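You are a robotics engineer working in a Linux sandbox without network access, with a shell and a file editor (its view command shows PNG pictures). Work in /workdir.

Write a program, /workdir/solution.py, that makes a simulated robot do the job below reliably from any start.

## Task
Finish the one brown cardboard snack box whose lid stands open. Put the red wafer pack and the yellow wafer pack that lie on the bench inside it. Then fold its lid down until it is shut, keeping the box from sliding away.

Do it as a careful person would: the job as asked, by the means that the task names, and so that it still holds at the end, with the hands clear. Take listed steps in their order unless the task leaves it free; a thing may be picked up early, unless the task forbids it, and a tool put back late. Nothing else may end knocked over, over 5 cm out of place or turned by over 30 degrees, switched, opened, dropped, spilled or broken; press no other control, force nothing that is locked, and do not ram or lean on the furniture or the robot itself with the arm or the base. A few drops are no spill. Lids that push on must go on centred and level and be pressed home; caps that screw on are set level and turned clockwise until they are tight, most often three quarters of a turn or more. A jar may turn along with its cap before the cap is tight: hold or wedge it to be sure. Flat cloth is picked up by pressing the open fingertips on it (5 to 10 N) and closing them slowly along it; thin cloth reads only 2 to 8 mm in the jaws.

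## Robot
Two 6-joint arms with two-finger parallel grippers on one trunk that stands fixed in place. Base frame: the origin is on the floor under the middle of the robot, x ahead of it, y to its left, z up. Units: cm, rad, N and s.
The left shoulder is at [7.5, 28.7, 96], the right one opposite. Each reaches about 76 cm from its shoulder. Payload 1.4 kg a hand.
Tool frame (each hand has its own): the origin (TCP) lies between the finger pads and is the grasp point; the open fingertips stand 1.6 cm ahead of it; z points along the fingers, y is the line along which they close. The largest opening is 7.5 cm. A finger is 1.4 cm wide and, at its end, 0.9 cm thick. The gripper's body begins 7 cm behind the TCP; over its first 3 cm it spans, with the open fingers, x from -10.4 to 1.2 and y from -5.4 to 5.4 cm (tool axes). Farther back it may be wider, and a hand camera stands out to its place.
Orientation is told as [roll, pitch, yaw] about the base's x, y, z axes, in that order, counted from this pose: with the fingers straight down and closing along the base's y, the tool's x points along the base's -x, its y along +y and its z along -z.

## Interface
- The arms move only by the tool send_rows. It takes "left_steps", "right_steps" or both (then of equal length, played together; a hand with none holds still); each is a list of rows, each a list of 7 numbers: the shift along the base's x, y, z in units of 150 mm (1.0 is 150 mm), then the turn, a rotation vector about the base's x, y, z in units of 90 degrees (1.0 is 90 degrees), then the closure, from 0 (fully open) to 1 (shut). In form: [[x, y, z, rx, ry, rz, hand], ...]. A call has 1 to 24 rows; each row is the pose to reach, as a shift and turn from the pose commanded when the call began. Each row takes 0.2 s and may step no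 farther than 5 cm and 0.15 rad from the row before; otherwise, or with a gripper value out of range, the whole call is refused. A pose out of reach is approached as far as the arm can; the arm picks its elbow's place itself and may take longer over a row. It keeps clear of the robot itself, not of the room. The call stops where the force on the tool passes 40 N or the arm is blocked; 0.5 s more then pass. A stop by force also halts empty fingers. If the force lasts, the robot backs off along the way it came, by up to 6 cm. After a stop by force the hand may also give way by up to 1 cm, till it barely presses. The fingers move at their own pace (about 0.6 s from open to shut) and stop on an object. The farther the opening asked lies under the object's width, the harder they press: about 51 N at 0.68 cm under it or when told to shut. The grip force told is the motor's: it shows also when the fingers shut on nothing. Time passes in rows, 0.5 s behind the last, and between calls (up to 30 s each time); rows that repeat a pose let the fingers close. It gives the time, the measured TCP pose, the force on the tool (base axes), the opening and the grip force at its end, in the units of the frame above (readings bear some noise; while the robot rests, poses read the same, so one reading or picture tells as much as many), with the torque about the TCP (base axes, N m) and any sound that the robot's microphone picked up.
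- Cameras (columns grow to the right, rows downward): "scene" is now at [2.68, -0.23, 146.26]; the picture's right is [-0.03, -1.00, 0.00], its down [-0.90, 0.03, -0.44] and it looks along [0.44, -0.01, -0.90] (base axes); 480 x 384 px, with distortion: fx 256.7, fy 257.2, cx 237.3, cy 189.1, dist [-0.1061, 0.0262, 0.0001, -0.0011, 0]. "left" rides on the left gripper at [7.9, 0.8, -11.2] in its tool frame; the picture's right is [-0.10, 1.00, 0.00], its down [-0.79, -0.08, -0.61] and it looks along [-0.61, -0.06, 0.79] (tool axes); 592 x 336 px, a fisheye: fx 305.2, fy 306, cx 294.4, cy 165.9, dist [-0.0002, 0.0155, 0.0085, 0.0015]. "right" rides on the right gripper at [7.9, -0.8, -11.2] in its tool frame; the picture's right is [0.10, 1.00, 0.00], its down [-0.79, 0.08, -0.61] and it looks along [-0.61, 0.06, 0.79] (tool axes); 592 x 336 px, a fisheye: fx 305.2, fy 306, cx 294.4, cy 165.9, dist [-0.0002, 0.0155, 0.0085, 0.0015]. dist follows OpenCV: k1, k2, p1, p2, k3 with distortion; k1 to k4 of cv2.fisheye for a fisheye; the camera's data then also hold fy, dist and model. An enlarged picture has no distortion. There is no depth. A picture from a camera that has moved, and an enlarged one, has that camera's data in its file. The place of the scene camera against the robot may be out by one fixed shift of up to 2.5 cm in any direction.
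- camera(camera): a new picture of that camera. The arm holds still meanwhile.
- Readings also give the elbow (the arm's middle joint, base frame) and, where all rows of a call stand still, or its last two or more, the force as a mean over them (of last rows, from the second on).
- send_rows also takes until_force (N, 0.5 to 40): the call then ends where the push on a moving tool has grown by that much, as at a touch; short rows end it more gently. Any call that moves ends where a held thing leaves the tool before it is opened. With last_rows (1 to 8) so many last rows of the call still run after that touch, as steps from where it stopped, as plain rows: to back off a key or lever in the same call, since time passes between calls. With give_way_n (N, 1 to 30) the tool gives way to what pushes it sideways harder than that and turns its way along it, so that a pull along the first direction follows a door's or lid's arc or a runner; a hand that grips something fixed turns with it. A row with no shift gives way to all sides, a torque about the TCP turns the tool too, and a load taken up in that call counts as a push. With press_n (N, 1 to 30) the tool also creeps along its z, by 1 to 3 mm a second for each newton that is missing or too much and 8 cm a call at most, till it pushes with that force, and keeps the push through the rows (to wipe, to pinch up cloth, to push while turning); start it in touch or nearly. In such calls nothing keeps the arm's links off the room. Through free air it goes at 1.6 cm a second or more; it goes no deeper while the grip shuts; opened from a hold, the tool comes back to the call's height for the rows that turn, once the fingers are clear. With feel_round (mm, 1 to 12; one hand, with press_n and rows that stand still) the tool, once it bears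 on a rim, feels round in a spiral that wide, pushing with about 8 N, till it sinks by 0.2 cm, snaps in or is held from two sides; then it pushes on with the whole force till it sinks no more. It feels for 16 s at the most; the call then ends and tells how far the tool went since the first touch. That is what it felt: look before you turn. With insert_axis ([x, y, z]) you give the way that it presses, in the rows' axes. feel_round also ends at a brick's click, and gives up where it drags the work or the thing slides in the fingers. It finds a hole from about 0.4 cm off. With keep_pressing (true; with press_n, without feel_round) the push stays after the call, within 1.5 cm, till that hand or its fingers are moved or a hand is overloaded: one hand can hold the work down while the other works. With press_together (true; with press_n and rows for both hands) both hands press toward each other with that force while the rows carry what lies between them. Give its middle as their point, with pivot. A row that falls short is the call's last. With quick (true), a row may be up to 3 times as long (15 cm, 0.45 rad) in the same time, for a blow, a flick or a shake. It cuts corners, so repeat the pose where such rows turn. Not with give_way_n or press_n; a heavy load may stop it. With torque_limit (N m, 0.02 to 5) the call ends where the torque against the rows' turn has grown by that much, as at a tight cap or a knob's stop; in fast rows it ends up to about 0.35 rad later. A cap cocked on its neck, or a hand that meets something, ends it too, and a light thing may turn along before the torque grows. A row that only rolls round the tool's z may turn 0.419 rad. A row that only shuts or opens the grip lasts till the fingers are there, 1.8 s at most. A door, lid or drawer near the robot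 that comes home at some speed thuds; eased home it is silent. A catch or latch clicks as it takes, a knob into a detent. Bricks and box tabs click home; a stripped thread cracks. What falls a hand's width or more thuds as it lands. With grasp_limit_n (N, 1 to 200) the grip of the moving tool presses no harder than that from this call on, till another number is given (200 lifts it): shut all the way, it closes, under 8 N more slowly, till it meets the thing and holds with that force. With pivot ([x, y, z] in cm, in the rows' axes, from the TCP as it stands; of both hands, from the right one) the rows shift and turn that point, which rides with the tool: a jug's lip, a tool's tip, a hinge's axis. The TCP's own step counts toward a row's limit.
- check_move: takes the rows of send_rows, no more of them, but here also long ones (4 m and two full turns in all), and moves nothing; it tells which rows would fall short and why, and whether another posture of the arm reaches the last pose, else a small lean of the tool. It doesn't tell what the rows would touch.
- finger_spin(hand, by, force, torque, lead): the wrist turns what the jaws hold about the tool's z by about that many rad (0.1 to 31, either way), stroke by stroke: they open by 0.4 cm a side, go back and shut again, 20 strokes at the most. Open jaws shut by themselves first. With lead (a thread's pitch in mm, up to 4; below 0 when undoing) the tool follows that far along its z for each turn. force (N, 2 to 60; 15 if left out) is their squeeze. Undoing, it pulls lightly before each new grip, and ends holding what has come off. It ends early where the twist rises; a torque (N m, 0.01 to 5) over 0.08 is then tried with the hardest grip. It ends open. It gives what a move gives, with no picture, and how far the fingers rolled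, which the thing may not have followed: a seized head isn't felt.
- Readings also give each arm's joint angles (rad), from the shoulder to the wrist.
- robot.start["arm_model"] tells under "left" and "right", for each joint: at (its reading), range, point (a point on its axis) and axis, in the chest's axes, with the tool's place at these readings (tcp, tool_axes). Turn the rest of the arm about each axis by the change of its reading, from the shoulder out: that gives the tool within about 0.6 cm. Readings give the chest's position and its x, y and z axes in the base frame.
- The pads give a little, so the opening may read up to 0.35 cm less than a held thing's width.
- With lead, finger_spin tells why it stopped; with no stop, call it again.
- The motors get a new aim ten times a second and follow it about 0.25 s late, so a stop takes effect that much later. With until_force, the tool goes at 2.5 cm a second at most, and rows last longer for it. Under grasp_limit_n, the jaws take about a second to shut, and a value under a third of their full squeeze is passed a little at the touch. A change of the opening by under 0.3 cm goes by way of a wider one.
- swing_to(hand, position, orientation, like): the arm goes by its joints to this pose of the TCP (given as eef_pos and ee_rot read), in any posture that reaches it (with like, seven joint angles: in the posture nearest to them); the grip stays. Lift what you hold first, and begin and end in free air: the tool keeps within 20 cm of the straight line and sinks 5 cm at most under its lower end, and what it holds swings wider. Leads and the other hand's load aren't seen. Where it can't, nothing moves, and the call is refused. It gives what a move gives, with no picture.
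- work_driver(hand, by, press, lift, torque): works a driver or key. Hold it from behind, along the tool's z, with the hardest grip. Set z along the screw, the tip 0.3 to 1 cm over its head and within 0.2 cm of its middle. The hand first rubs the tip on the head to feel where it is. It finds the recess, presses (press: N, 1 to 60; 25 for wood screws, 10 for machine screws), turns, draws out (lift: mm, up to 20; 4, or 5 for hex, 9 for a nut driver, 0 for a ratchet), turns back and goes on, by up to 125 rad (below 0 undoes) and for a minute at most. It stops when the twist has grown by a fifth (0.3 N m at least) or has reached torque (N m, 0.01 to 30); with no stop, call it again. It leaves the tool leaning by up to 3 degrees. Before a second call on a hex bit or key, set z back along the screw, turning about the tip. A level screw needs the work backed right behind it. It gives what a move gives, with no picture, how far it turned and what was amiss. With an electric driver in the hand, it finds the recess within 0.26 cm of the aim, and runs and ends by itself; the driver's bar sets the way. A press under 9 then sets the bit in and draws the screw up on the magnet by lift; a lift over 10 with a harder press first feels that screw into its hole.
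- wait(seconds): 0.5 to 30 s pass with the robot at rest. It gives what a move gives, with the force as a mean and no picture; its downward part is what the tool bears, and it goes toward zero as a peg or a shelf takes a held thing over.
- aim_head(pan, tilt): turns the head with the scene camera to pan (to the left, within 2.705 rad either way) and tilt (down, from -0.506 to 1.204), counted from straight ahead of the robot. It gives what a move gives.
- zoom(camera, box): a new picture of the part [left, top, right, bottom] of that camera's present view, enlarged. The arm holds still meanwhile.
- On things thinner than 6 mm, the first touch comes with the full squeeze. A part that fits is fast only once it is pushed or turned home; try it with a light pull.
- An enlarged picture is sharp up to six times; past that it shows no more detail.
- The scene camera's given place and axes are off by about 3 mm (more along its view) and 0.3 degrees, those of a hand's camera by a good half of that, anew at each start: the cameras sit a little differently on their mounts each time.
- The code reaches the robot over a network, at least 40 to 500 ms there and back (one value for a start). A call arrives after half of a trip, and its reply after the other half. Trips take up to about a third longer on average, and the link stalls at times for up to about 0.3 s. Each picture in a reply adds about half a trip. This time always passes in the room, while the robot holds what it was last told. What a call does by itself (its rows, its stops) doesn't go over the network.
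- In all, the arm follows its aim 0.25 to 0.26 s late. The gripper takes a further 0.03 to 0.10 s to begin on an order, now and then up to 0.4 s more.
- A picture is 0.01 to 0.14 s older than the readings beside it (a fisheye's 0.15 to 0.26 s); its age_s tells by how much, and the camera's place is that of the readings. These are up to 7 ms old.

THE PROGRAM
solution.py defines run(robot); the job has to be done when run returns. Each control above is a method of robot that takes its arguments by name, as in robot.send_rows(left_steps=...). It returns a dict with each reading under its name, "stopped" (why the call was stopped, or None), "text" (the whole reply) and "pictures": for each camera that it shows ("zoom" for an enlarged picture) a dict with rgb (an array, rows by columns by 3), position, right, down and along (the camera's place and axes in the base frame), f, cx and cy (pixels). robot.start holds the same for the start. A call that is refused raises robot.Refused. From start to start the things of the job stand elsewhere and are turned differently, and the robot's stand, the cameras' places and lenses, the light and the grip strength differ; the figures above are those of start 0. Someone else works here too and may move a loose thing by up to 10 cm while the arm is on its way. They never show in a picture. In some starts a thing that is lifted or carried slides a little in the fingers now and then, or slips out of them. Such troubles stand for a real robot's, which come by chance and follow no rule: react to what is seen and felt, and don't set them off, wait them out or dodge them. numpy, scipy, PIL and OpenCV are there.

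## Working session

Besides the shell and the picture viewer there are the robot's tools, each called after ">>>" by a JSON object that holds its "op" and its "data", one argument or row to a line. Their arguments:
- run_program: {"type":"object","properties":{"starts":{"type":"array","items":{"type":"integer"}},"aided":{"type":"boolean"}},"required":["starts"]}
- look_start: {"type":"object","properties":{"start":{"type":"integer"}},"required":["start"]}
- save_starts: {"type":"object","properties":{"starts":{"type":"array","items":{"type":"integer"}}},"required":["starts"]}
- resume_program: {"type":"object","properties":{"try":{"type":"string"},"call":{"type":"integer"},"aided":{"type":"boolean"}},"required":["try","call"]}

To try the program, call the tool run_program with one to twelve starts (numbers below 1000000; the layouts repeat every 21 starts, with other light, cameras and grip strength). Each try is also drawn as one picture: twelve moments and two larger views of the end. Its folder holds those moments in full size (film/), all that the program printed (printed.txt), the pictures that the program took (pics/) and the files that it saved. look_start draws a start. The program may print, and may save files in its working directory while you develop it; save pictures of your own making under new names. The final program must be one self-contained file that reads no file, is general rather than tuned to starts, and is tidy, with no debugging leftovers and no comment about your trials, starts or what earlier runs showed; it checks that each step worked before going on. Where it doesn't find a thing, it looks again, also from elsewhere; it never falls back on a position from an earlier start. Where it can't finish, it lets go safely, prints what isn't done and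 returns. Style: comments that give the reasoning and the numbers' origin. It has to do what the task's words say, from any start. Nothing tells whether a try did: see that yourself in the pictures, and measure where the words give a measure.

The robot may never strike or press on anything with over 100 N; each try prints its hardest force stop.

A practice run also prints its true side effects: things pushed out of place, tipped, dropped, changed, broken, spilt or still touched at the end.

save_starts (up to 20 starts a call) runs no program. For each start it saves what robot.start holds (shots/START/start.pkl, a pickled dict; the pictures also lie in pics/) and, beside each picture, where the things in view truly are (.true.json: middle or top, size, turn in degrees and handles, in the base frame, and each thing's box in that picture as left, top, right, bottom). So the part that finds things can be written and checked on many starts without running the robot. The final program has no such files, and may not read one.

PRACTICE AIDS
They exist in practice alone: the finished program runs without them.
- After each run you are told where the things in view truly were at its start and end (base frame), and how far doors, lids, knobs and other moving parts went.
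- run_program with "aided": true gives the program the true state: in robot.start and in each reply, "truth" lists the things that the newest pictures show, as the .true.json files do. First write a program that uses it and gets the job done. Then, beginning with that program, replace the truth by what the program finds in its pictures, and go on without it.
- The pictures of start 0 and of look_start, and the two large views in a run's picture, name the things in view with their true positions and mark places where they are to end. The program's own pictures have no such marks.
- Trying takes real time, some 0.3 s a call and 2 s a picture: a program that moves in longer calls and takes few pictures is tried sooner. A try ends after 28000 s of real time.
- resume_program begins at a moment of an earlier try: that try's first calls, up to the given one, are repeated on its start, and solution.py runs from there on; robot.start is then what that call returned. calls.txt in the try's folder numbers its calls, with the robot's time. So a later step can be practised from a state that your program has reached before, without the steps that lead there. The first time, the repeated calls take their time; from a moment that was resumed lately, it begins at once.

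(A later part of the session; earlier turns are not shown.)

View /tmp/m.png

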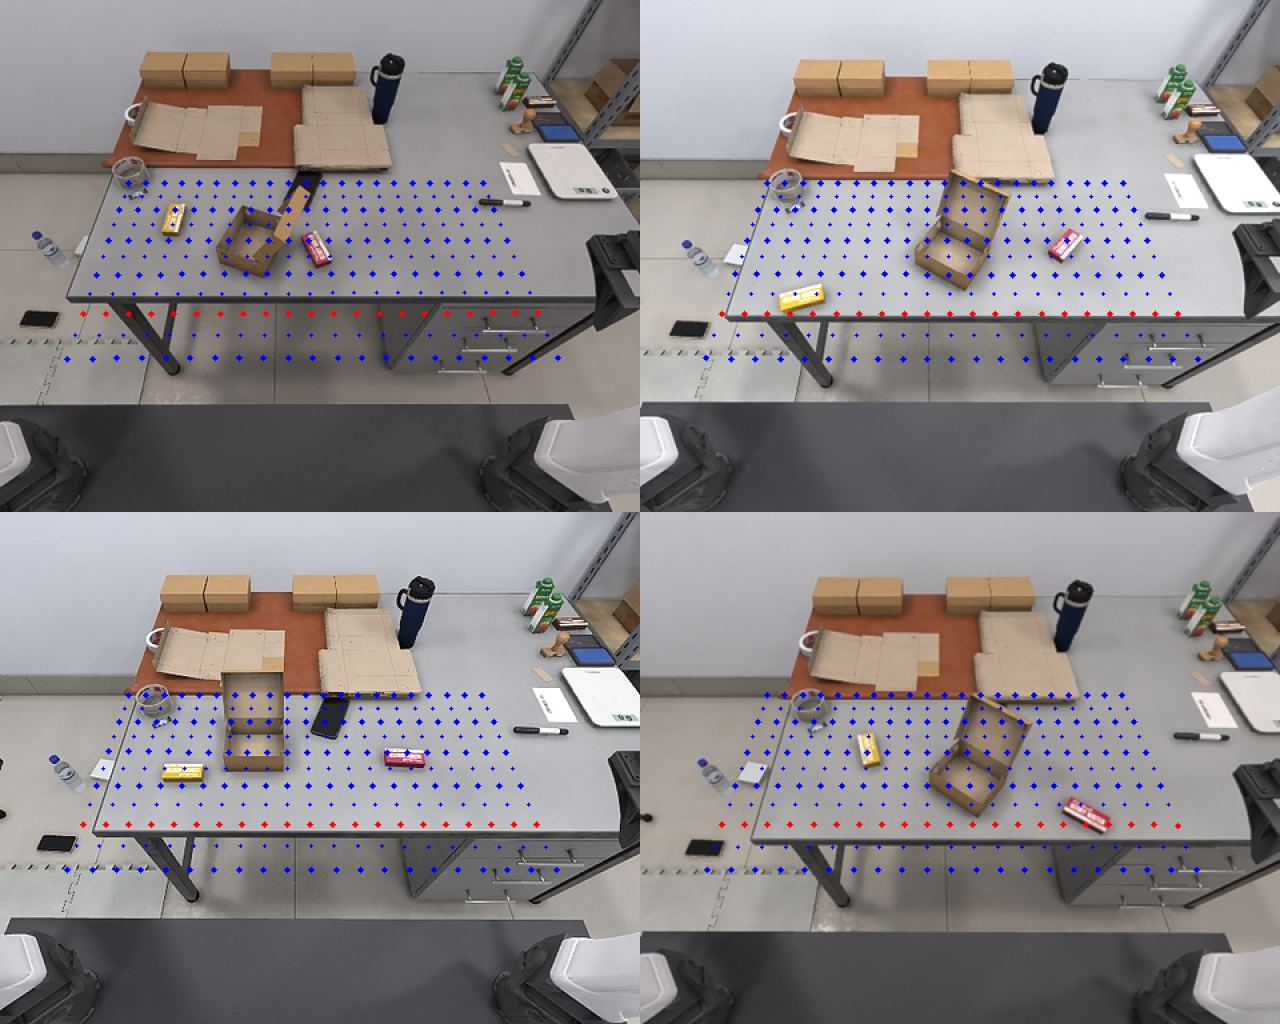

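```bash
cd /workdir; ls; ls dev; wc -l src/*.py; cat src/a_geometry.py
```

```text
dev
pics
runs
shots
solution.py
src
start0
tab.py
__pycache__
bench.py
build.sh
cs.py
ed.py
err.pkl
fallback_014.py
he.py
he2.py
kin.py
mk.py
mv.py
rp.py
sm.py
sol.py
sol_013.py
stub.py
t1.py
t10.py
t11.py
t2.py
t3.py
t4.py
t5.py
t6.py
t6h.py
t7.py
t8.py
t9.py
tl.py
tp.py
tv.py
tv2.py
tv3.py
tv4.py
viewhand.py
vis.py
wrap.py
  226 src/a_geometry.py
  453 src/b_vision.py
  571 src/c_planning.py
  588 src/d_job.py
 1838 total
"""Put the red and the yellow wafer pack into the open snack box and fold its lid shut.

The head camera finds the things on the bench.  Its place is uncertain by 2.5 cm and the hands
lie some degrees off their readings, so each hand measures a thing again with its own camera
just before it works on it.  Both fit the edges of a model of the box or pack to the picture.
The bench lies near the end of the arms' reach, so hand poses are searched for, with a model of
the arm and the hand, rather than fixed.  Units: cm, rad, N.
"""
import copy
import functools
import itertools
from collections import namedtuple

import cv2
import numpy as np
from scipy.sparse.csgraph import dijkstra
from scipy.spatial.transform import Rotation

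# ------------------------------------------------------------------------------- geometry

X, Y, Z = np.eye(3)
DOWN = np.diag([-1.0, 1.0, -1.0])        # the tool's axes at roll = pitch = yaw = 0
SIDE = {"left": 1.0, "right": -1.0}
OTHER = {"left": "right", "right": "left"}
rad = np.radians

# A place and the matrix whose columns are the axes there; both may be stacks of many.
Pose = namedtuple("Pose", "p R")


def unit(v):
    return v / np.linalg.norm(v, axis=-1, keepdims=True)


def rot(vector):
    return Rotation.from_rotvec(vector).as_matrix()


def turn(axis, angles):
    """Turns about a unit axis by an array of angles, by Rodrigues' formula."""
    cross, angles = np.cross(np.eye(3), axis), np.asarray(angles)[..., None, None]
    return np.eye(3) + np.sin(angles) * cross + (1 - np.cos(angles)) * (cross @ cross)


def rotvec(R):
    return Rotation.from_matrix(R).as_rotvec()


def apply(R, v):
    return (R @ np.asarray(v, float)[..., None])[..., 0]


def compose(a, b):
    """The pose b, which is told in the frame a, in the frame that a is told in."""
    return Pose(a.p + apply(a.R, b.p), a.R @ b.R)


def invert(a):
    back = np.swapaxes(a.R, -1, -2)
    return Pose(-apply(back, a.p), back)


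def shifted(pose, by):
    return Pose(pose.p + by, pose.R)


def take(poses, index):
    return Pose(poses.p[index], poses.R[index])


def stack(poses):
    return Pose(np.array([a.p for a in poses]), np.array([a.R for a in poses]))


def to_world(pose, points):
    """Points (n, 3) of a frame in the world; of a stack of N frames, (N, n, 3)."""
    return points @ np.swapaxes(pose.R, -1, -2) + pose.p[..., None, :]


def to_local(pose, points):
    return (points - pose.p) @ pose.R


def yaw_of(R):
    return np.arctan2(R[1, 0], R[0, 0])


def grid(*values):
    """All combinations of the values, as one flat array for each."""
    return [a.ravel() for a in np.meshgrid(*values, indexing="ij")]


# ------------------------------------------------------------------------------ the things

# The box's frame: origin under the middle of its floor, x along the hinge, y toward the hinge.
# Its measures come from fitting this model to enlarged pictures of it.
BOX_X, BOX_Y, BOX_H = 6.87, 5.8, 6.42    # half length, half width and height, outside
ROOM_X, ROOM_Y = 6.45, 5.5               # half length and half width, inside
FLOOR = 0.1                              # thickness of the card
HINGE = np.array([0.0, 5.87, 6.59])
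LID_X, LID_LENGTH, FLAP = 7.02, 11.72, 2.97
LID_OPEN = rad(117.4)                    # where the open lid rests by its own weight
COLOURS = ("red", "yellow")
PACK = np.array([4.6, 2.0, 1.0])         # half sizes of a wafer pack
STRIPE = -1.1                            # where its label turns white, across its width

Box = namedtuple("Box", "pose lid")
Block = namedtuple("Block", "pose half")


def lid_frame(angle):
    """In the box's frame: x along the hinge, -y toward the lid's free edge, z out of its top."""
    return Pose(HINGE, turn(X, -angle))


def corners(half):
    return np.array(list(itertools.product((-1, 1), repeat=3))) * half


def lying(pack):
    """A pack as a block with its x along the pack's length and its z most nearly upward."""
    up = 1 + np.abs(pack.R[2, 1:]).argmax()
    x, z = pack.R[:, 0], pack.R[:, up] * np.sign(pack.R[2, up])
    return Block(Pose(pack.p, np.column_stack([x, np.cross(z, x), z])), PACK[[0, 3 - up, up]])


def outside(*excess):
    """Signed distance to a block from how far a point exceeds its half size along each axis."""
    return (np.sqrt(sum(np.maximum(e, 0) ** 2 for e in excess))
            + np.minimum(np.maximum.reduce(excess), 0))


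def block_distance(block, points):
    return outside(*np.moveaxis(np.abs(to_local(block.pose, points)) - block.half, -1, 0))


def wall_distance(box, points):
    x, y, z = np.moveaxis(np.abs(to_local(box.pose, points)), -1, 0)
    ring = np.maximum(outside(x - BOX_X, y - BOX_Y), np.minimum(ROOM_X - x, ROOM_Y - y))
    return outside(ring, z - BOX_H)


def lid_distance(box, points):
    x, y, z = np.moveaxis(to_local(compose(box.pose, lid_frame(box.lid)), points), -1, 0)
    solid = outside(np.abs(x) - LID_X, np.abs(y + LID_LENGTH / 2) - LID_LENGTH / 2,
                    np.abs(z + FLAP / 2) - FLAP / 2)
    hollow = np.minimum.reduce([LID_X - np.abs(x), y + LID_LENGTH, -z]) - 2 * FLOOR
    return np.maximum(solid, hollow)


# ------------------------------------------------------------------------------- the robot

# Link lengths and joint ranges, from robot.start["arm_model"] (both arms are built alike).
BASE = np.array([6.0, 30.0, 96.0])       # on the left arm's first axis, at shoulder height
SHOULDER, UPPER_ARM, FOREARM = 2.0, 26.4, np.array([24.5, 6.0])
WRIST_LINK = 7.4
WRIST = np.array([-4.4, 0.0, -16.63])    # where the last two axes meet, in the tool's frame
LOWEST = np.array([-2.583, -1.536, 0.035, -1.536, 0.035, -2.059])
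HIGHEST = np.array([3.019, 2.059, 3.054, 1.536, 3.107, 2.059])
FULL_OPENING = 7.5
TIP = np.array([0.0, 0.0, 1.6])
CAMERA = np.array([7.9, 0.0, -11.2])     # near enough for aiming it; pictures tell their own pose

# A finger is a triangular wedge.  Rows, measured in side views of the hand: z, least x, greatest
# x, thickness.
FINGER = np.array([[-6.8, -9.6, 0.7, 2.3], [-5.9, -9.6, 0.7, 2.3], [-4.6, -7.8, 0.7, 2.3],
                   [-3.4, -5.8, 0.7, 1.9], [-1.75, -3.7, 0.7, 1.35], [0.2, -1.9, 0.65, 0.85],
                   [1.6, -0.5, 0.6, 0.5]])
# Balls (x, y, z, radius) that cover the rest of the hand, from the same views.
PALM = np.array(
    [(x, y, -8.0, 1.5) for x in np.linspace(-8.9, -0.3, 6) for y in np.linspace(-3.8, 3.8, 5)]
    + [(-4.4, 0, -11, 3.3), (-4.4, 0, -14, 3.3), (-8.3, 0, -10, 1.8)]      # motor
    + [(x, 0, -12.7, 1.0) for x in np.arange(0.5, 7, 1.2)]                 # camera's stalk
    + [(8.5, 0, -12, 2.2)])                                                # camera


@functools.lru_cache(64)
def finger_points(width, step=0.8):
    """Points about a step apart on the outer faces and along the edges of both fingers."""
    points = []
    for z in np.arange(FINGER[-1, 0], FINGER[0, 0], -step):
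        low, high, thick = (np.interp(z, FINGER[:, 0], FINGER[:, k]) for k in (1, 2, 3))
        points += [(x, width / 2 + thick, z) for x in np.linspace(low, high, 2 + int((high - low) / step))]
        points += [(x, width / 2 + t, z) for x in (low, high) for t in np.arange(0, thick - step / 4, step)]
    points = np.array(points)
    return np.concatenate([points, points * [1, -1, 1]])


def joints_for(side, pose):
    """Joint angles for tool poses (elbow up), and the cm that the arm could stretch farther."""
    wrist = pose.p + apply(pose.R, WRIST) - BASE * [1, SIDE[side], 1]
    heading = np.arctan2(wrist[..., 1], wrist[..., 0])
    R = turn(Z, -heading) @ pose.R                     # the arm now lies in the x-z plane
    pitch = np.arctan2(-R[..., 0, 2], -R[..., 2, 2])
    lean = np.arcsin(np.clip(R[..., 1, 2], -1, 1))
    rest = turn(X, -lean) @ turn(Y, -pitch) @ R @ DOWN
    roll = np.arctan2(rest[..., 1, 0], rest[..., 0, 0])
    out = np.hypot(wrist[..., 0], wrist[..., 1]) - SHOULDER + WRIST_LINK * np.sin(pitch)
    up = wrist[..., 2] + WRIST_LINK * np.cos(pitch)
    span, fore = np.hypot(out, up), np.hypot(*FOREARM)
    bend = np.arccos(np.clip((span**2 - UPPER_ARM**2 - fore**2) / (2 * UPPER_ARM * fore), -1, 1))
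    shoulder = np.arctan2(out, up) - np.arctan2(fore * np.sin(bend), UPPER_ARM + fore * np.cos(bend))
    elbow = bend + np.arctan2(FOREARM[1], FOREARM[0])
    s = SIDE[side]
    q = np.stack([-s * heading, shoulder, elbow, pitch - shoulder - elbow + np.pi,
                  np.pi / 2 + s * lean, s * roll], -1)
    return q, UPPER_ARM + fore - span


def arm_at(side, q):
    """For joint angles: the tool's pose, and balls (centres, radii) that cover the arm."""
    s = SIDE[side]
    q = np.moveaxis(q, -1, 0)
    R = turn(Z, -s * q[0])
    shoulder = BASE * [1, s, 1] + apply(R, SHOULDER * X)
    R = R @ turn(Y, q[1])
    elbow = shoulder + apply(R, UPPER_ARM * Z)
    R = R @ turn(Y, q[2] - np.pi / 2)
    knuckle = elbow + apply(R, [FOREARM[0], 0, FOREARM[1]])
    R = R @ turn(Y, q[3] - np.pi / 2)
    wrist, outward = knuckle - apply(R, WRIST_LINK * Z), R[..., 0]
    R = R @ turn(X, s * (q[4] - np.pi / 2)) @ turn(Z, s * q[5]) @ DOWN
    # The wrist's second motor, 3.8 cm in radius, stands 9.7 cm out along its axis.
    balls = [wrist, wrist + 5 * outward, wrist + 7.5 * outward, (wrist + knuckle) / 2 + 2 * outward]
    balls += [knuckle + t * (elbow - knuckle) for t in np.linspace(0, 1, 6)]
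    return Pose(wrist - apply(R, WRIST), R), np.stack(balls, -2), np.full(len(balls), 4.3)
```

```bash
cd /workdir; cat src/b_vision.py
```

```text
# ---------------------------------------------------------------------------------- vision

# Where things are sought: the stretch of bench that the arms can work on.
WORK_LOW, WORK_HIGH = np.array([32.0, -54.0]), np.array([78.0, 44.0])
BENCH_GUESS = 72.0       # only starts the search; the box's size in the picture tells the height
GOOD_FIT = 0.47          # share of a model's edges found: right fits reach 0.6, wrong ones 0.4
LIKELY_PACK, SURE_PACK = 0.6, 0.95       # scores of a pack's fit: right ones reach 1.0 in a clear view

Shape = namedtuple("Shape", "faces points tangents")
Fit = namedtuple("Fit", "score count pose")


def block_faces(half):
    """The faces at -x, +x, -y, +y, -z and +z, with their corners anticlockwise from outside."""
    return corners(half)[[[0, 1, 3, 2], [4, 6, 7, 5], [0, 4, 5, 1], [2, 3, 7, 6], [0, 2, 6, 4], [1, 5, 7, 3]]]


def shape_of(faces, lines=(), step=0.5):
    """Faces, and points every so many cm along their edges and along further lines."""
    edges = {tuple(sorted((tuple(face[k - 1]), tuple(face[k])))) for face in faces for k in range(4)}
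    points, tangents = [], []
    for a, b in np.array(sorted(edges) + list(lines)):
        count = int(np.linalg.norm(b - a) / step)
        points.append(a + np.outer((np.arange(count) + 0.5) / count, b - a))
        tangents.append(np.tile(unit(b - a), (count, 1)))
    return Shape(faces, np.concatenate(points), np.concatenate(tangents))


def lid_faces(angle):
    """The lid's top, its front flap and its two side flaps."""
    half = np.array([LID_X, LID_LENGTH / 2, FLAP / 2])
    return to_world(lid_frame(angle), block_faces(half)[[0, 1, 2, 5]] - half * [0, 1, 1])


def box_shape(lid):
    tray = block_faces(np.array([BOX_X, BOX_Y, BOX_H / 2]))[:5] + BOX_H / 2 * Z
    return shape_of(np.concatenate([tray, lid_faces(lid)]))


def face_patches(faces, step):
    """The middles of small patches that tile the faces, and their normals times their areas."""
    middles, normals = [], []
    for corner, a, _, b in faces:
        counts = [max(2, round(np.linalg.norm(end - corner) / step)) for end in (a, b)]
        s, t = grid(*[(np.arange(n) + 0.5) / n for n in counts])
        middles.append(corner + np.outer(s, a - corner) + np.outer(t, b - corner))
        normals.append(np.tile(np.cross(a - corner, b - corner) / len(s), (len(s), 1)))
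    return np.concatenate(middles), np.concatenate(normals)


PACK_SHAPE = shape_of(block_faces(PACK), [[(s * PACK[0], STRIPE, PACK[2]) for s in (-1, 1)]], 0.3)
PACK_PATCHES = face_patches(PACK_SHAPE.faces, 0.5)
SHAKES = np.random.default_rng(0).normal(size=(10, 6))
WALL_POINTS = face_patches(box_shape(0).faces[:4], 1.0)[0] * [ROOM_X / BOX_X, ROOM_Y / BOX_Y, 1]


def hidden(eye, points, faces):
    """Which of the points lie behind one of the faces."""
    corner, a, b = faces[:, 0], faces[:, 1] - faces[:, 0], faces[:, 3] - faces[:, 0]
    normals, rays = np.cross(a, b), points - eye
    t = ((corner - eye) * normals).sum(1) / (rays @ normals.T + 1e-9)
    hits = eye + t[..., None] * rays[:, None] - corner
    within = [np.abs((hits * e).sum(-1) / (e * e).sum(-1) - 0.5) < 0.5 for e in (a, b)]
    nearer = (t > 0) & ((1 - t) * np.linalg.norm(rays, axis=1)[:, None] > 0.15)
    return (nearer & within[0] & within[1]).any(1)


def camera_of(picture):
    axes = np.column_stack([picture[name] for name in ("right", "down", "along")])
    return Pose(np.asarray(picture["position"], float), rot(rotvec(axes)))


class View:
    """An enlarged (so undistorted) picture, taken by a camera with the given pose in the room."""

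    def __init__(self, picture, camera):
        self.camera, self.f = camera, picture["f"]
        self.centre = np.array([picture["cx"], picture["cy"]])
        # Logarithms make contrast and colour independent of the light; the 12 tames dark grain.
        logs = np.log(cv2.GaussianBlur(picture["rgb"].astype(np.float32), (0, 0), 0.9) + 12)
        hues = logs[..., :2] - logs[..., 1:]
        grey = hues[np.linalg.norm(hues, axis=2) < 0.15]       # the bench tells the colour cast
        self.redness, self.yellowness = np.moveaxis(hues - (np.median(grey, 0) if len(grey) else 0), 2, 0)
        self.tones = np.dstack([logs.mean(2), 1.5 * self.redness, 1.5 * self.yellowness])
        self.free = np.pad(np.ones(np.subtract(logs.shape[:2], 8), bool), 4)
        self.depth = np.full(self.free.shape, np.inf, np.float32)      # how far each pixel sees

    def project(self, points):
        local = to_local(self.camera, points)
        return self.centre + self.f * local[..., :2] / np.maximum(local[..., 2:], 0.5)

    def on_level(self, pixel, height):
        ray = self.camera.R @ np.append((pixel - self.centre) / self.f, 1)
        return self.camera.p + ray * (height - self.camera.p[2]) / min(ray[2], -1e-3)

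    def index(self, pixels):
        """Rows and columns; pixels outside the picture fall on its border, which is never free."""
        columns, rows = np.moveaxis(np.rint(pixels).astype(int), -1, 0)
        return rows.clip(0, self.free.shape[0] - 1), columns.clip(0, self.free.shape[1] - 1)

    def without(self, solids):
        """The view less what some convex solids, each given by its corners, cover."""
        covered = np.zeros(self.free.shape, np.uint8)
        for solid in solids:
            if to_local(self.camera, solid)[:, 2].max() > 0.5:
                cv2.fillConvexPoly(covered, cv2.convexHull(np.rint(self.project(solid)).astype(np.int32)), 1)
        view = copy.copy(self)
        view.free = self.free & (cv2.dilate(covered, np.ones((7, 7), np.uint8)) == 0)
        return view

    def behind(self, faces):
        """The view with some faces, 3 pixels wider for the doubt in their place, hiding what is beyond."""
        rows, columns = np.indices(self.free.shape)
        rays = np.dstack([(np.dstack([columns, rows]) - self.centre) / self.f, np.ones(rows.shape)])
        view = copy.copy(self)
        for face in faces:
            local = to_local(self.camera, face)
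            normal = np.cross(local[1] - local[0], local[3] - local[0])
            depth = (local[0] @ normal / (rays @ normal + 1e-9)).clip(local[:, 2].min(), local[:, 2].max())
            view.depth = np.where(self.without([face]).free, view.depth, np.minimum(view.depth, depth + 0.5))
        return view

    def shows(self, points):
        index, depth = self.index(self.project(points)), to_local(self.camera, points)[..., 2]
        return self.free[index] & (depth > 2) & (depth < self.depth[index])

    def coloured(self, colour):
        """The limits lie between the (redness, yellowness) measured on the red pack (1.0, -0.3), the
        yellow one (0.2, 1.0), the orange mat (0.5, 0.5) and card (0.12 to 0.25, 0.16 to 0.45).  Print
        and glare pale a pack toward (0, 0); pale pixels count where they join strong ones."""
        r, y = self.redness, self.yellowness
        if colour == "card":
            return self.free & (r > 0.04) & (r < 0.37) & (y > 0.06) & (y < 0.65)
        pale, strong = {"red": ((r > 0.17) & (y < 0.3 * r) & (y < 0.1), r > 0.35),
                        "yellow": ((y > 0.2) & (r > -0.1) & (r < 0.4 * np.minimum(y, 1)), y > 0.5 + r)}[colour]
        labels = cv2.connectedComponents((self.free & pale).astype(np.uint8), connectivity=4)[1]
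        return np.isin(labels, labels[self.free & pale & strong])

    def edge_maps(self):
        """For each of eight directions, how clear an edge across it runs near each pixel."""
        dx, dy = cv2.Sobel(self.tones, -1, 1, 0) / 8, cv2.Sobel(self.tones, -1, 0, 1) / 8
        maps = []
        for c, s in ((np.cos(a), np.sin(a)) for a in np.arange(8) * np.pi / 8):
            slope = np.linalg.norm(dx * c + dy * s, axis=2) - np.linalg.norm(dy * c - dx * s, axis=2)
            strength = edge_strength(slope).astype(np.float32)
            maps.append(cv2.GaussianBlur(cv2.dilate(strength, np.ones((3, 3))), (0, 0), 2.0))
        return np.dstack(maps)

    def edges_in_sight(self, shape, pose):
        """The model's edge points that the picture can show, their pixels and normals there."""
        points = to_world(pose, shape.points)
        pixels = self.project(points)
        along = unit(self.project(points + 0.05 * shape.tangents @ pose.R.T) - pixels + 1e-9)
        seen = self.shows(points) & ~hidden(to_local(pose, self.camera.p), shape.points, shape.faces)
        return points[seen], pixels[seen], (along[:, ::-1] * [-1, 1])[seen]

    def edge_scores(self, shape, pose, shifts):
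        """How well the model's edges lie on edges of the picture after each of some small shifts."""
        points, _, normals = self.edges_in_sight(shape, pose)
        direction = np.rint(np.arctan2(normals[:, 1], normals[:, 0]) * 8 / np.pi).astype(int) % 8
        index = self.index(self.project(points + shifts[:, None]))
        return (self.edge_maps[(*index, direction)] * self.free[index]).sum(1) / max(len(points), 20)

    def nearest_edges(self, pixels, normals, reach):
        """How many pixels along each normal the likeliest edge lies, and its strength."""
        steps = np.arange(-reach - 1.5, reach + 1.6, 0.5)
        spots = (pixels[:, None, None] + steps[:, None, None] * normals[:, None, None]
                 + np.linspace(-3, 3, 5)[:, None] * (normals[:, ::-1] * [1, -1])[:, None, None])
        tones = cv2.remap(self.tones, spots.reshape(len(pixels), -1, 2).astype(np.float32), None,
                          cv2.INTER_LINEAR, borderMode=cv2.BORDER_REPLICATE).reshape(*spots.shape[:3], 3)
        # A true edge has the same slope on five neighbouring normals; grain and print have not.
        slopes = tones[:, 2:] - tones[:, :-2]
        mean = slopes.mean(2)
        slope = (np.linalg.norm(mean, axis=-1)
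                 - 0.5 * np.linalg.norm(slopes - mean[:, :, None], axis=-1).mean(2))
        before, here, after = slope[:, :-2], slope[:, 1:-1], slope[:, 2:]
        strength = edge_strength(here) * ((here >= after) & (here > before))
        offset = steps[2:-2] + np.clip(0.25 * (after - before) / np.maximum(2 * here - after - before, 1e-6),
                                       -0.25, 0.25)
        best = np.arange(len(pixels)), (strength * np.exp(-0.5 * (offset / reach) ** 2)).argmax(1)
        return offset[best], strength[best]


def edge_strength(slope):
    """From 0 to 1; half at 2.5 % a pixel, the faint step between two faces of card."""
    slope = np.maximum(slope, 0)
    return slope / (slope + 0.025)


def fit_edges(view, shape, pose, spread, reaches, expected=None, pivot=None):
    """Move a model until its edges lie on those of the picture, sought ever fewer pixels away.

    spread: how far its shifts and its turns (about the pivot) are thought to stray from expected.
    """
    expected = expected or pose
    pivot = to_local(expected, expected.p if pivot is None else pivot)
    doubt = np.diag(np.asarray(spread, float) ** -2)
    for reach in reaches:
        points, pixels, normals = view.edges_in_sight(shape, pose)
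        if len(points) < 20:
            return Fit(0.0, len(points), pose)
        offsets, strength = view.nearest_edges(pixels, normals, reach)
        centre = to_world(pose, pivot)[0]
        by_shift = np.column_stack([((view.project(points + 0.01 * e) - pixels) * normals).sum(1) / 0.01
                                    for e in (X, Y, Z)])
        rates = np.hstack([by_shift, np.cross(points - centre, by_shift)])
        strayed = np.append(centre - to_world(expected, pivot)[0], rotvec(pose.R @ expected.R.T))
        step = np.zeros(6)
        for _ in range(4):                              # least squares that discount outliers
            weights = (strength / (1 + ((offsets - rates @ step) / (0.35 * reach)) ** 2) / (0.5 * reach)) ** 2
            step = np.linalg.solve((rates.T * weights) @ rates + doubt,
                                   (rates.T * weights) @ offsets - doubt @ strayed)
        R = rot(step[3:]) @ pose.R
        pose = Pose(centre + step[:3] - R @ pivot, R)
    return Fit(np.mean(strength * np.exp(-0.5 * (offsets - rates @ step) ** 2)), len(points), pose)


def best_fit(fits):
    """A fit to few edge points is discounted: they are easily matched by chance."""
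    return max(fits, key=lambda fit: fit.score * fit.count / (fit.count + 30))


def fit_nearby(view, shape, expected, span, spread, pivot=None):
    """Fit a model that may lie up to span cm across the line of sight from where it is expected."""
    ray = expected.p + 5 * Z - view.camera.p
    across = unit(np.cross(ray, view.camera.R[:, 1]))
    steps = np.linspace(-span, span, min(41, 1 + 2 * int(span * view.f / np.linalg.norm(ray) / 3 + 1)))
    a, b = grid(steps, steps)
    shifts = np.outer(a, across) + np.outer(b, np.cross(unit(ray), across))
    scores = view.edge_scores(shape, expected, shifts).astype(np.float32).reshape(len(steps), -1)
    peaks = np.flatnonzero(scores >= cv2.dilate(scores, np.ones((5, 5))))
    peaks = peaks[np.argsort(-scores.ravel()[peaks])[:4]]
    return best_fit([fit_edges(view, shape, shifted(expected, shifts[k]), spread,
                               (16, 12, 10, 7, 5, 3, 3, 2, 2), expected, pivot) for k in peaks])


# How a thing may stray as the head camera sees it: it stands level, and the camera's axes are good
# to 0.3 degrees.  The bench's height is open until the box is found.
BOX_SPREAD = (3, 3, 5, 0.006, 0.006, 0.2)


def search_box(view, lid, bench):
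    """The likeliest pose of a box with its lid at this angle, anywhere on the bench, or None."""
    shape, card = box_shape(lid), view.coloured("card") | view.coloured("red") | view.coloured("yellow")
    skin = face_patches(shape.faces, 3.0)[0]

    def on_card(poses):
        return card[view.index(view.project(to_world(poses, skin)))].mean(-1)

    x, y = grid(*[np.arange(low, high) for low, high in zip(WORK_LOW, WORK_HIGH)])
    places = np.column_stack([x, y, 0 * x + bench])
    places = places[card[view.index(view.project(places + BOX_H / 2 * Z))]]
    guesses = []
    for R in turn(Z, rad(np.arange(0, 360, 10))):
        # Other card lies about too, so the edges decide among the places that are all on card.
        # Within 8 cm the same edges are in sight.
        fitting = places[on_card(Pose(places, R)) > 0.85]
        for cell in np.unique(fitting // 8, axis=0):
            near = fitting[(fitting // 8 == cell).all(1)]
            scores = view.edge_scores(shape, Pose(near[0], R), near - near[0]) + on_card(Pose(near, R))
            guesses.append((scores.max(), Pose(near[scores.argmax()], R)))
    guesses.sort(key=lambda guess: -guess[0])
    fits = [fit_edges(view, shape, pose, BOX_SPREAD, (6, 4, 3, 2, 2)) for _, pose in guesses[:12]]
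    return max(fits, key=lambda fit: fit.score * np.sqrt(fit.count) * on_card(fit.pose) ** 2, default=None)


def measure_lid(view, box):
    """The lid's angle at which the box's edges match best; far from the known one only on clear
    evidence, since an arm may hide the lid.  Each edge point counts for an angle if it is found and
    against it if not: a shut lid's edges would match an open box's rim."""
    def support(angle):
        _, pixels, normals = view.edges_in_sight(box_shape(angle), box.pose)
        offsets, strength = view.nearest_edges(pixels, normals, 3) if len(pixels) else np.zeros((2, 0))
        return np.sum(strength * np.exp(-0.5 * (offsets / 1.8) ** 2) - 0.3) - min(10, 40 * abs(angle - box.lid))

    rough = max([box.lid, *rad(np.arange(0, 170, 3))], key=support)
    return max(rough + rad(np.arange(-2, 2.1, 0.5)), key=support)


def pack_blobs(view, colour, distance):
    """Masks of the patches of a pack's colour, largest first, with its white print filled in."""
    cm = view.f / distance
    mask = cv2.morphologyEx(view.coloured(colour).astype(np.uint8), cv2.MORPH_OPEN, np.ones((2, 2)))
    near = cv2.distanceTransform(1 - mask, cv2.DIST_L2, 3) < 0.8 * cm
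    labels = cv2.connectedComponents(near.astype(np.uint8))[1] * mask
    areas, blobs = np.bincount(labels.ravel())[1:], []
    for k in np.argsort(-areas)[:6]:
        if areas[k] > 1.5 * cm**2:
            hull = cv2.convexHull(cv2.findNonZero((labels == 1 + k).astype(np.uint8)))
            blobs.append((cv2.fillConvexPoly(np.zeros_like(mask), hull, 1) > 0) & view.free)
    return blobs


def overlap(view, blob, poses):
    """For poses of a pack: the area that its picture shares with the blob, over that of both.

    The white stripe need not show the colour, nor need a face seen more than 60 degrees off its
    normal, where the wrapper mirrors the room.
    """
    middles, normals = PACK_PATCHES
    points = to_world(poses, middles)
    rays = view.camera.p - points
    facing = (rays * (normals @ np.swapaxes(poses.R, -1, -2))).sum(-1)
    depth = np.maximum(to_local(view.camera, points)[..., 2], 2)
    inside = blob[view.index(view.project(points))]
    pale = (middles[:, 1] < STRIPE) & (normals[:, 2] != 0)
    pale = pale | (facing < 0.5 * np.linalg.norm(rays, axis=-1) * np.linalg.norm(normals, axis=-1))
    areas = np.maximum(facing, 0) * view.f**2 / depth**3 * view.shows(points) * (inside | ~pale)
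    shared = np.minimum((areas * inside).sum(-1), blob.sum())
    return shared / (areas.sum(-1) + blob.sum() - shared)


def match_outline(view, blob, poses_of, rows, steps):
    """The pose that covers the blob best, by a pattern search from the best of some rows of numbers."""
    pattern = np.array(list(itertools.product(*[(0, -step, step) if step else (0,) for step in steps])))
    pattern = pattern[np.count_nonzero(pattern, axis=1) <= 2]
    row, halved = rows[overlap(view, blob, poses_of(rows)).argmax()], 0
    for _ in range(25):
        best = overlap(view, blob, poses_of(row + pattern / 2**halved)).argmax()
        row, halved = row + pattern[best] / 2**halved, halved + (best == 0)
        if halved == 4:
            break
    return take(poses_of(row[None]), 0)


def fit_pack(view, blob, pose, spread):
    """Fit a pack's edges, sought up to 3 mm away.  The score also counts its outline's overlap.

    Seams and print run beside the edges, so a doubtful fit is tried again from poses round it.
    """
    def fit_from(start):
        fit = fit_edges(view, PACK_SHAPE, start, spread, (reach, reach, 0.7 * reach, 4, 3, 2, 2))
        return fit._replace(score=overlap(view, blob, stack([fit.pose]))[0] * (0.5 + 0.75 * fit.score))

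    reach = max(6.0, 0.3 * view.f / np.linalg.norm(pose.p - view.camera.p))
    best = fit_from(pose)
    for step in SHAKES * np.minimum(spread, (0.3, 0.3, 0.3, 0.05, 0.05, 0.05)):
        if 0.65 < best.score < SURE_PACK:
            best = max(best, fit_from(Pose(best.pose.p + step[:3], rot(step[3:]) @ best.pose.R)),
                       key=lambda fit: fit.score)
    return best


def blobs_on_bench(view, colour, bench):
    """The patches of a pack's colour that lie where things are sought, each with its place."""
    found = []
    for blob in pack_blobs(view, colour, 1.3 * (view.camera.p[2] - bench)):
        middle = view.on_level(np.argwhere(blob).mean(0)[::-1], bench + 1.5)
        if (WORK_LOW < middle[:2]).all() and (middle[:2] < WORK_HIGH).all():
            found.append((blob, middle))
    return found


def resting(rows):
    """Poses of a pack from rows of x, y, the height of its lowest corner, yaw, pitch and roll."""
    R = turn(Z, rows[:, 3]) @ turn(Y, rows[:, 4]) @ turn(X, rows[:, 5])
    return Pose(rows[:, :3] + np.outer(np.abs(R[:, 2]) @ PACK, Z), R)


# How a pack may lie: its pitch and roll in degrees, the doubt in them in rad, and what the score
# pays for the oddness.  Flat and on edge come first, then leaning on something, then on end.
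ATTITUDES = [(0, 0, 0, 0), (0, 90, 0, 0.05), (0, 0, 0.1, 0.05), (0, 45, 0.1, 0.08), (0, -45, 0.1, 0.08),
             (40, 0, 0.1, 0.08), (-40, 0, 0.1, 0.08), (85, 0, 0.1, 0.08)]


def likeliest(fits):
    """The best of some fits, taken only up to the first that is sure; None if even that is poor."""
    best = None
    for fit in fits:
        if fit.score > (best.score if best else LIKELY_PACK):
            best = fit
            if fit.score > SURE_PACK:
                break
    return best


def find_pack(view, colour, box, heights=(0,), rise=0.15, tilt=0.01, known=None):
    """The fit of a pack that rests at one of some heights over the bench, or None.

    rise and tilt: how far it may seem to stray from that, by the doubt in the camera's pose.
    """
    blobs = blobs_on_bench(view, colour, box.pose.p[2])
    view = view.behind(to_world(box.pose, box_shape(box.lid).faces[[0, 1, 2, 3, 5, 6, 7, 8]]))
    view.free = view.free & ~view.coloured(COLOURS[colour == COLOURS[0]])     # it may lie under the other

    def attempt(attitude, blob, middle, height, yaws):
        pitch, roll, doubt, oddness = attitude
        rows = np.column_stack(grid(middle[0] + [-2, 0, 2], middle[1] + [-2, 0, 2], [box.pose.p[2] + height],
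                                    yaws, [rad(pitch)], [rad(roll)]))
        pose = match_outline(view, blob, resting, rows, (1, 1, 0, 0.13, 2 * doubt, 2 * doubt))
        fit = fit_pack(view, blob, pose, (1, 1, rise, tilt + doubt, tilt + doubt, 0.1))
        through = -block_distance(Block(fit.pose, PACK), to_world(box.pose, WALL_POINTS)).min()
        return fit._replace(score=fit.score - oddness - 0.4 * max(through - 0.3, 0))    # no wall cuts a pack

    # Each way of lying is tried with the stripe on either side.
    halves = np.split(rad(np.arange(0, 360, 15)), 2)
    unmoved = (fit_pack(view, blob, known, (1, 1, rise, tilt, tilt, 0.1)) for blob, _ in blobs if known)
    sought = (max((attempt(attitude, *blob, height, yaws) for yaws in halves), key=lambda fit: fit.score)
              for attitude in ATTITUDES for blob in blobs for height in heights)
    return likeliest(itertools.chain(unmoved, sought))


def find_held(view, colour, expected):
    """The fit of the pack between the jaws, or None; view and poses are in the tool's frame.

    There a pack can only slide and swing along the jaws' faces, and roll a little about its length.
    Its outline tells little of the swing, so that is tried in small steps.
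    """
    def poses_of(rows):
        return Pose(expected.p + rows[:, :3], turn(Y, rows[:, 3]) @ expected.R @ turn(X, rows[:, 4]))

    def fits(blob):
        spread = (0.5, 0.15, 0.5, 0.08, 0.1, 0.08)
        yield fit_pack(view, blob, expected, spread)
        for swing in sorted(range(-70, 71, 7), key=abs):
            rows = np.column_stack(grid(np.arange(-4, 4.1), [0], np.arange(-2, 3.1), [rad(swing)], [0]))
            fit = fit_pack(view, blob, match_outline(view, blob, poses_of, rows, (0.5, 0, 0.5, 0, 0.08)), spread)
            yield fit._replace(score=fit.score - 0.06)          # in doubt, it has not slid

    blobs = pack_blobs(view, colour, 12.0)
    return likeliest(fits(blobs[0])) if blobs else None


def hand_solids(tool, width):
    """Convex pieces of the fingers and the palm, which stand in the hand camera's picture."""
    solids = []
    for s in (-1, 1):
        rings = [[(x, s * (width / 2 + t), z) for x in (low, high) for t in (0, thick)]
                 for z, low, high, thick in FINGER]
        solids += [a + b for a, b in zip(rings, rings[1:])]
    solids.append(list(itertools.product((-9.6, 0.9), (-5, 5), (-5.7, -8.5))))
    return to_world(tool, np.array(solids))


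def bare_spots(view, box):
    """Places on the bench with 8 cm of plain grey all round: room for a pack and the fingers."""
    smooth = cv2.GaussianBlur(view.tones, (0, 0), 1.0)
    slope = np.linalg.norm(np.dstack(np.gradient(smooth, axis=(0, 1))), axis=2)
    plain = view.free & (slope < 0.02) & (np.hypot(view.redness, view.yellowness) < 0.08)
    labels = cv2.connectedComponents(plain.astype(np.uint8), connectivity=4)[1]
    angles = rad(np.arange(0, 360, 10))
    ring = np.column_stack([np.cos(angles), np.sin(angles), 0 * angles])
    around = labels[view.index(view.project(box.pose.p + 13 * ring))]
    if not around.any():
        return np.zeros((0, 3))
    bench = labels == np.bincount(around[around > 0]).argmax()      # the patch that the box is on
    x, y = grid(*[np.arange(low, high, 2.5) for low, high in zip(WORK_LOW, WORK_HIGH)])
    spots = np.column_stack([x, y, 0 * x + box.pose.p[2]])
    disc = np.concatenate([radius * ring for radius in range(9)])
    return spots[bench[view.index(view.project(spots[:, None] + disc))].all(1)]
```

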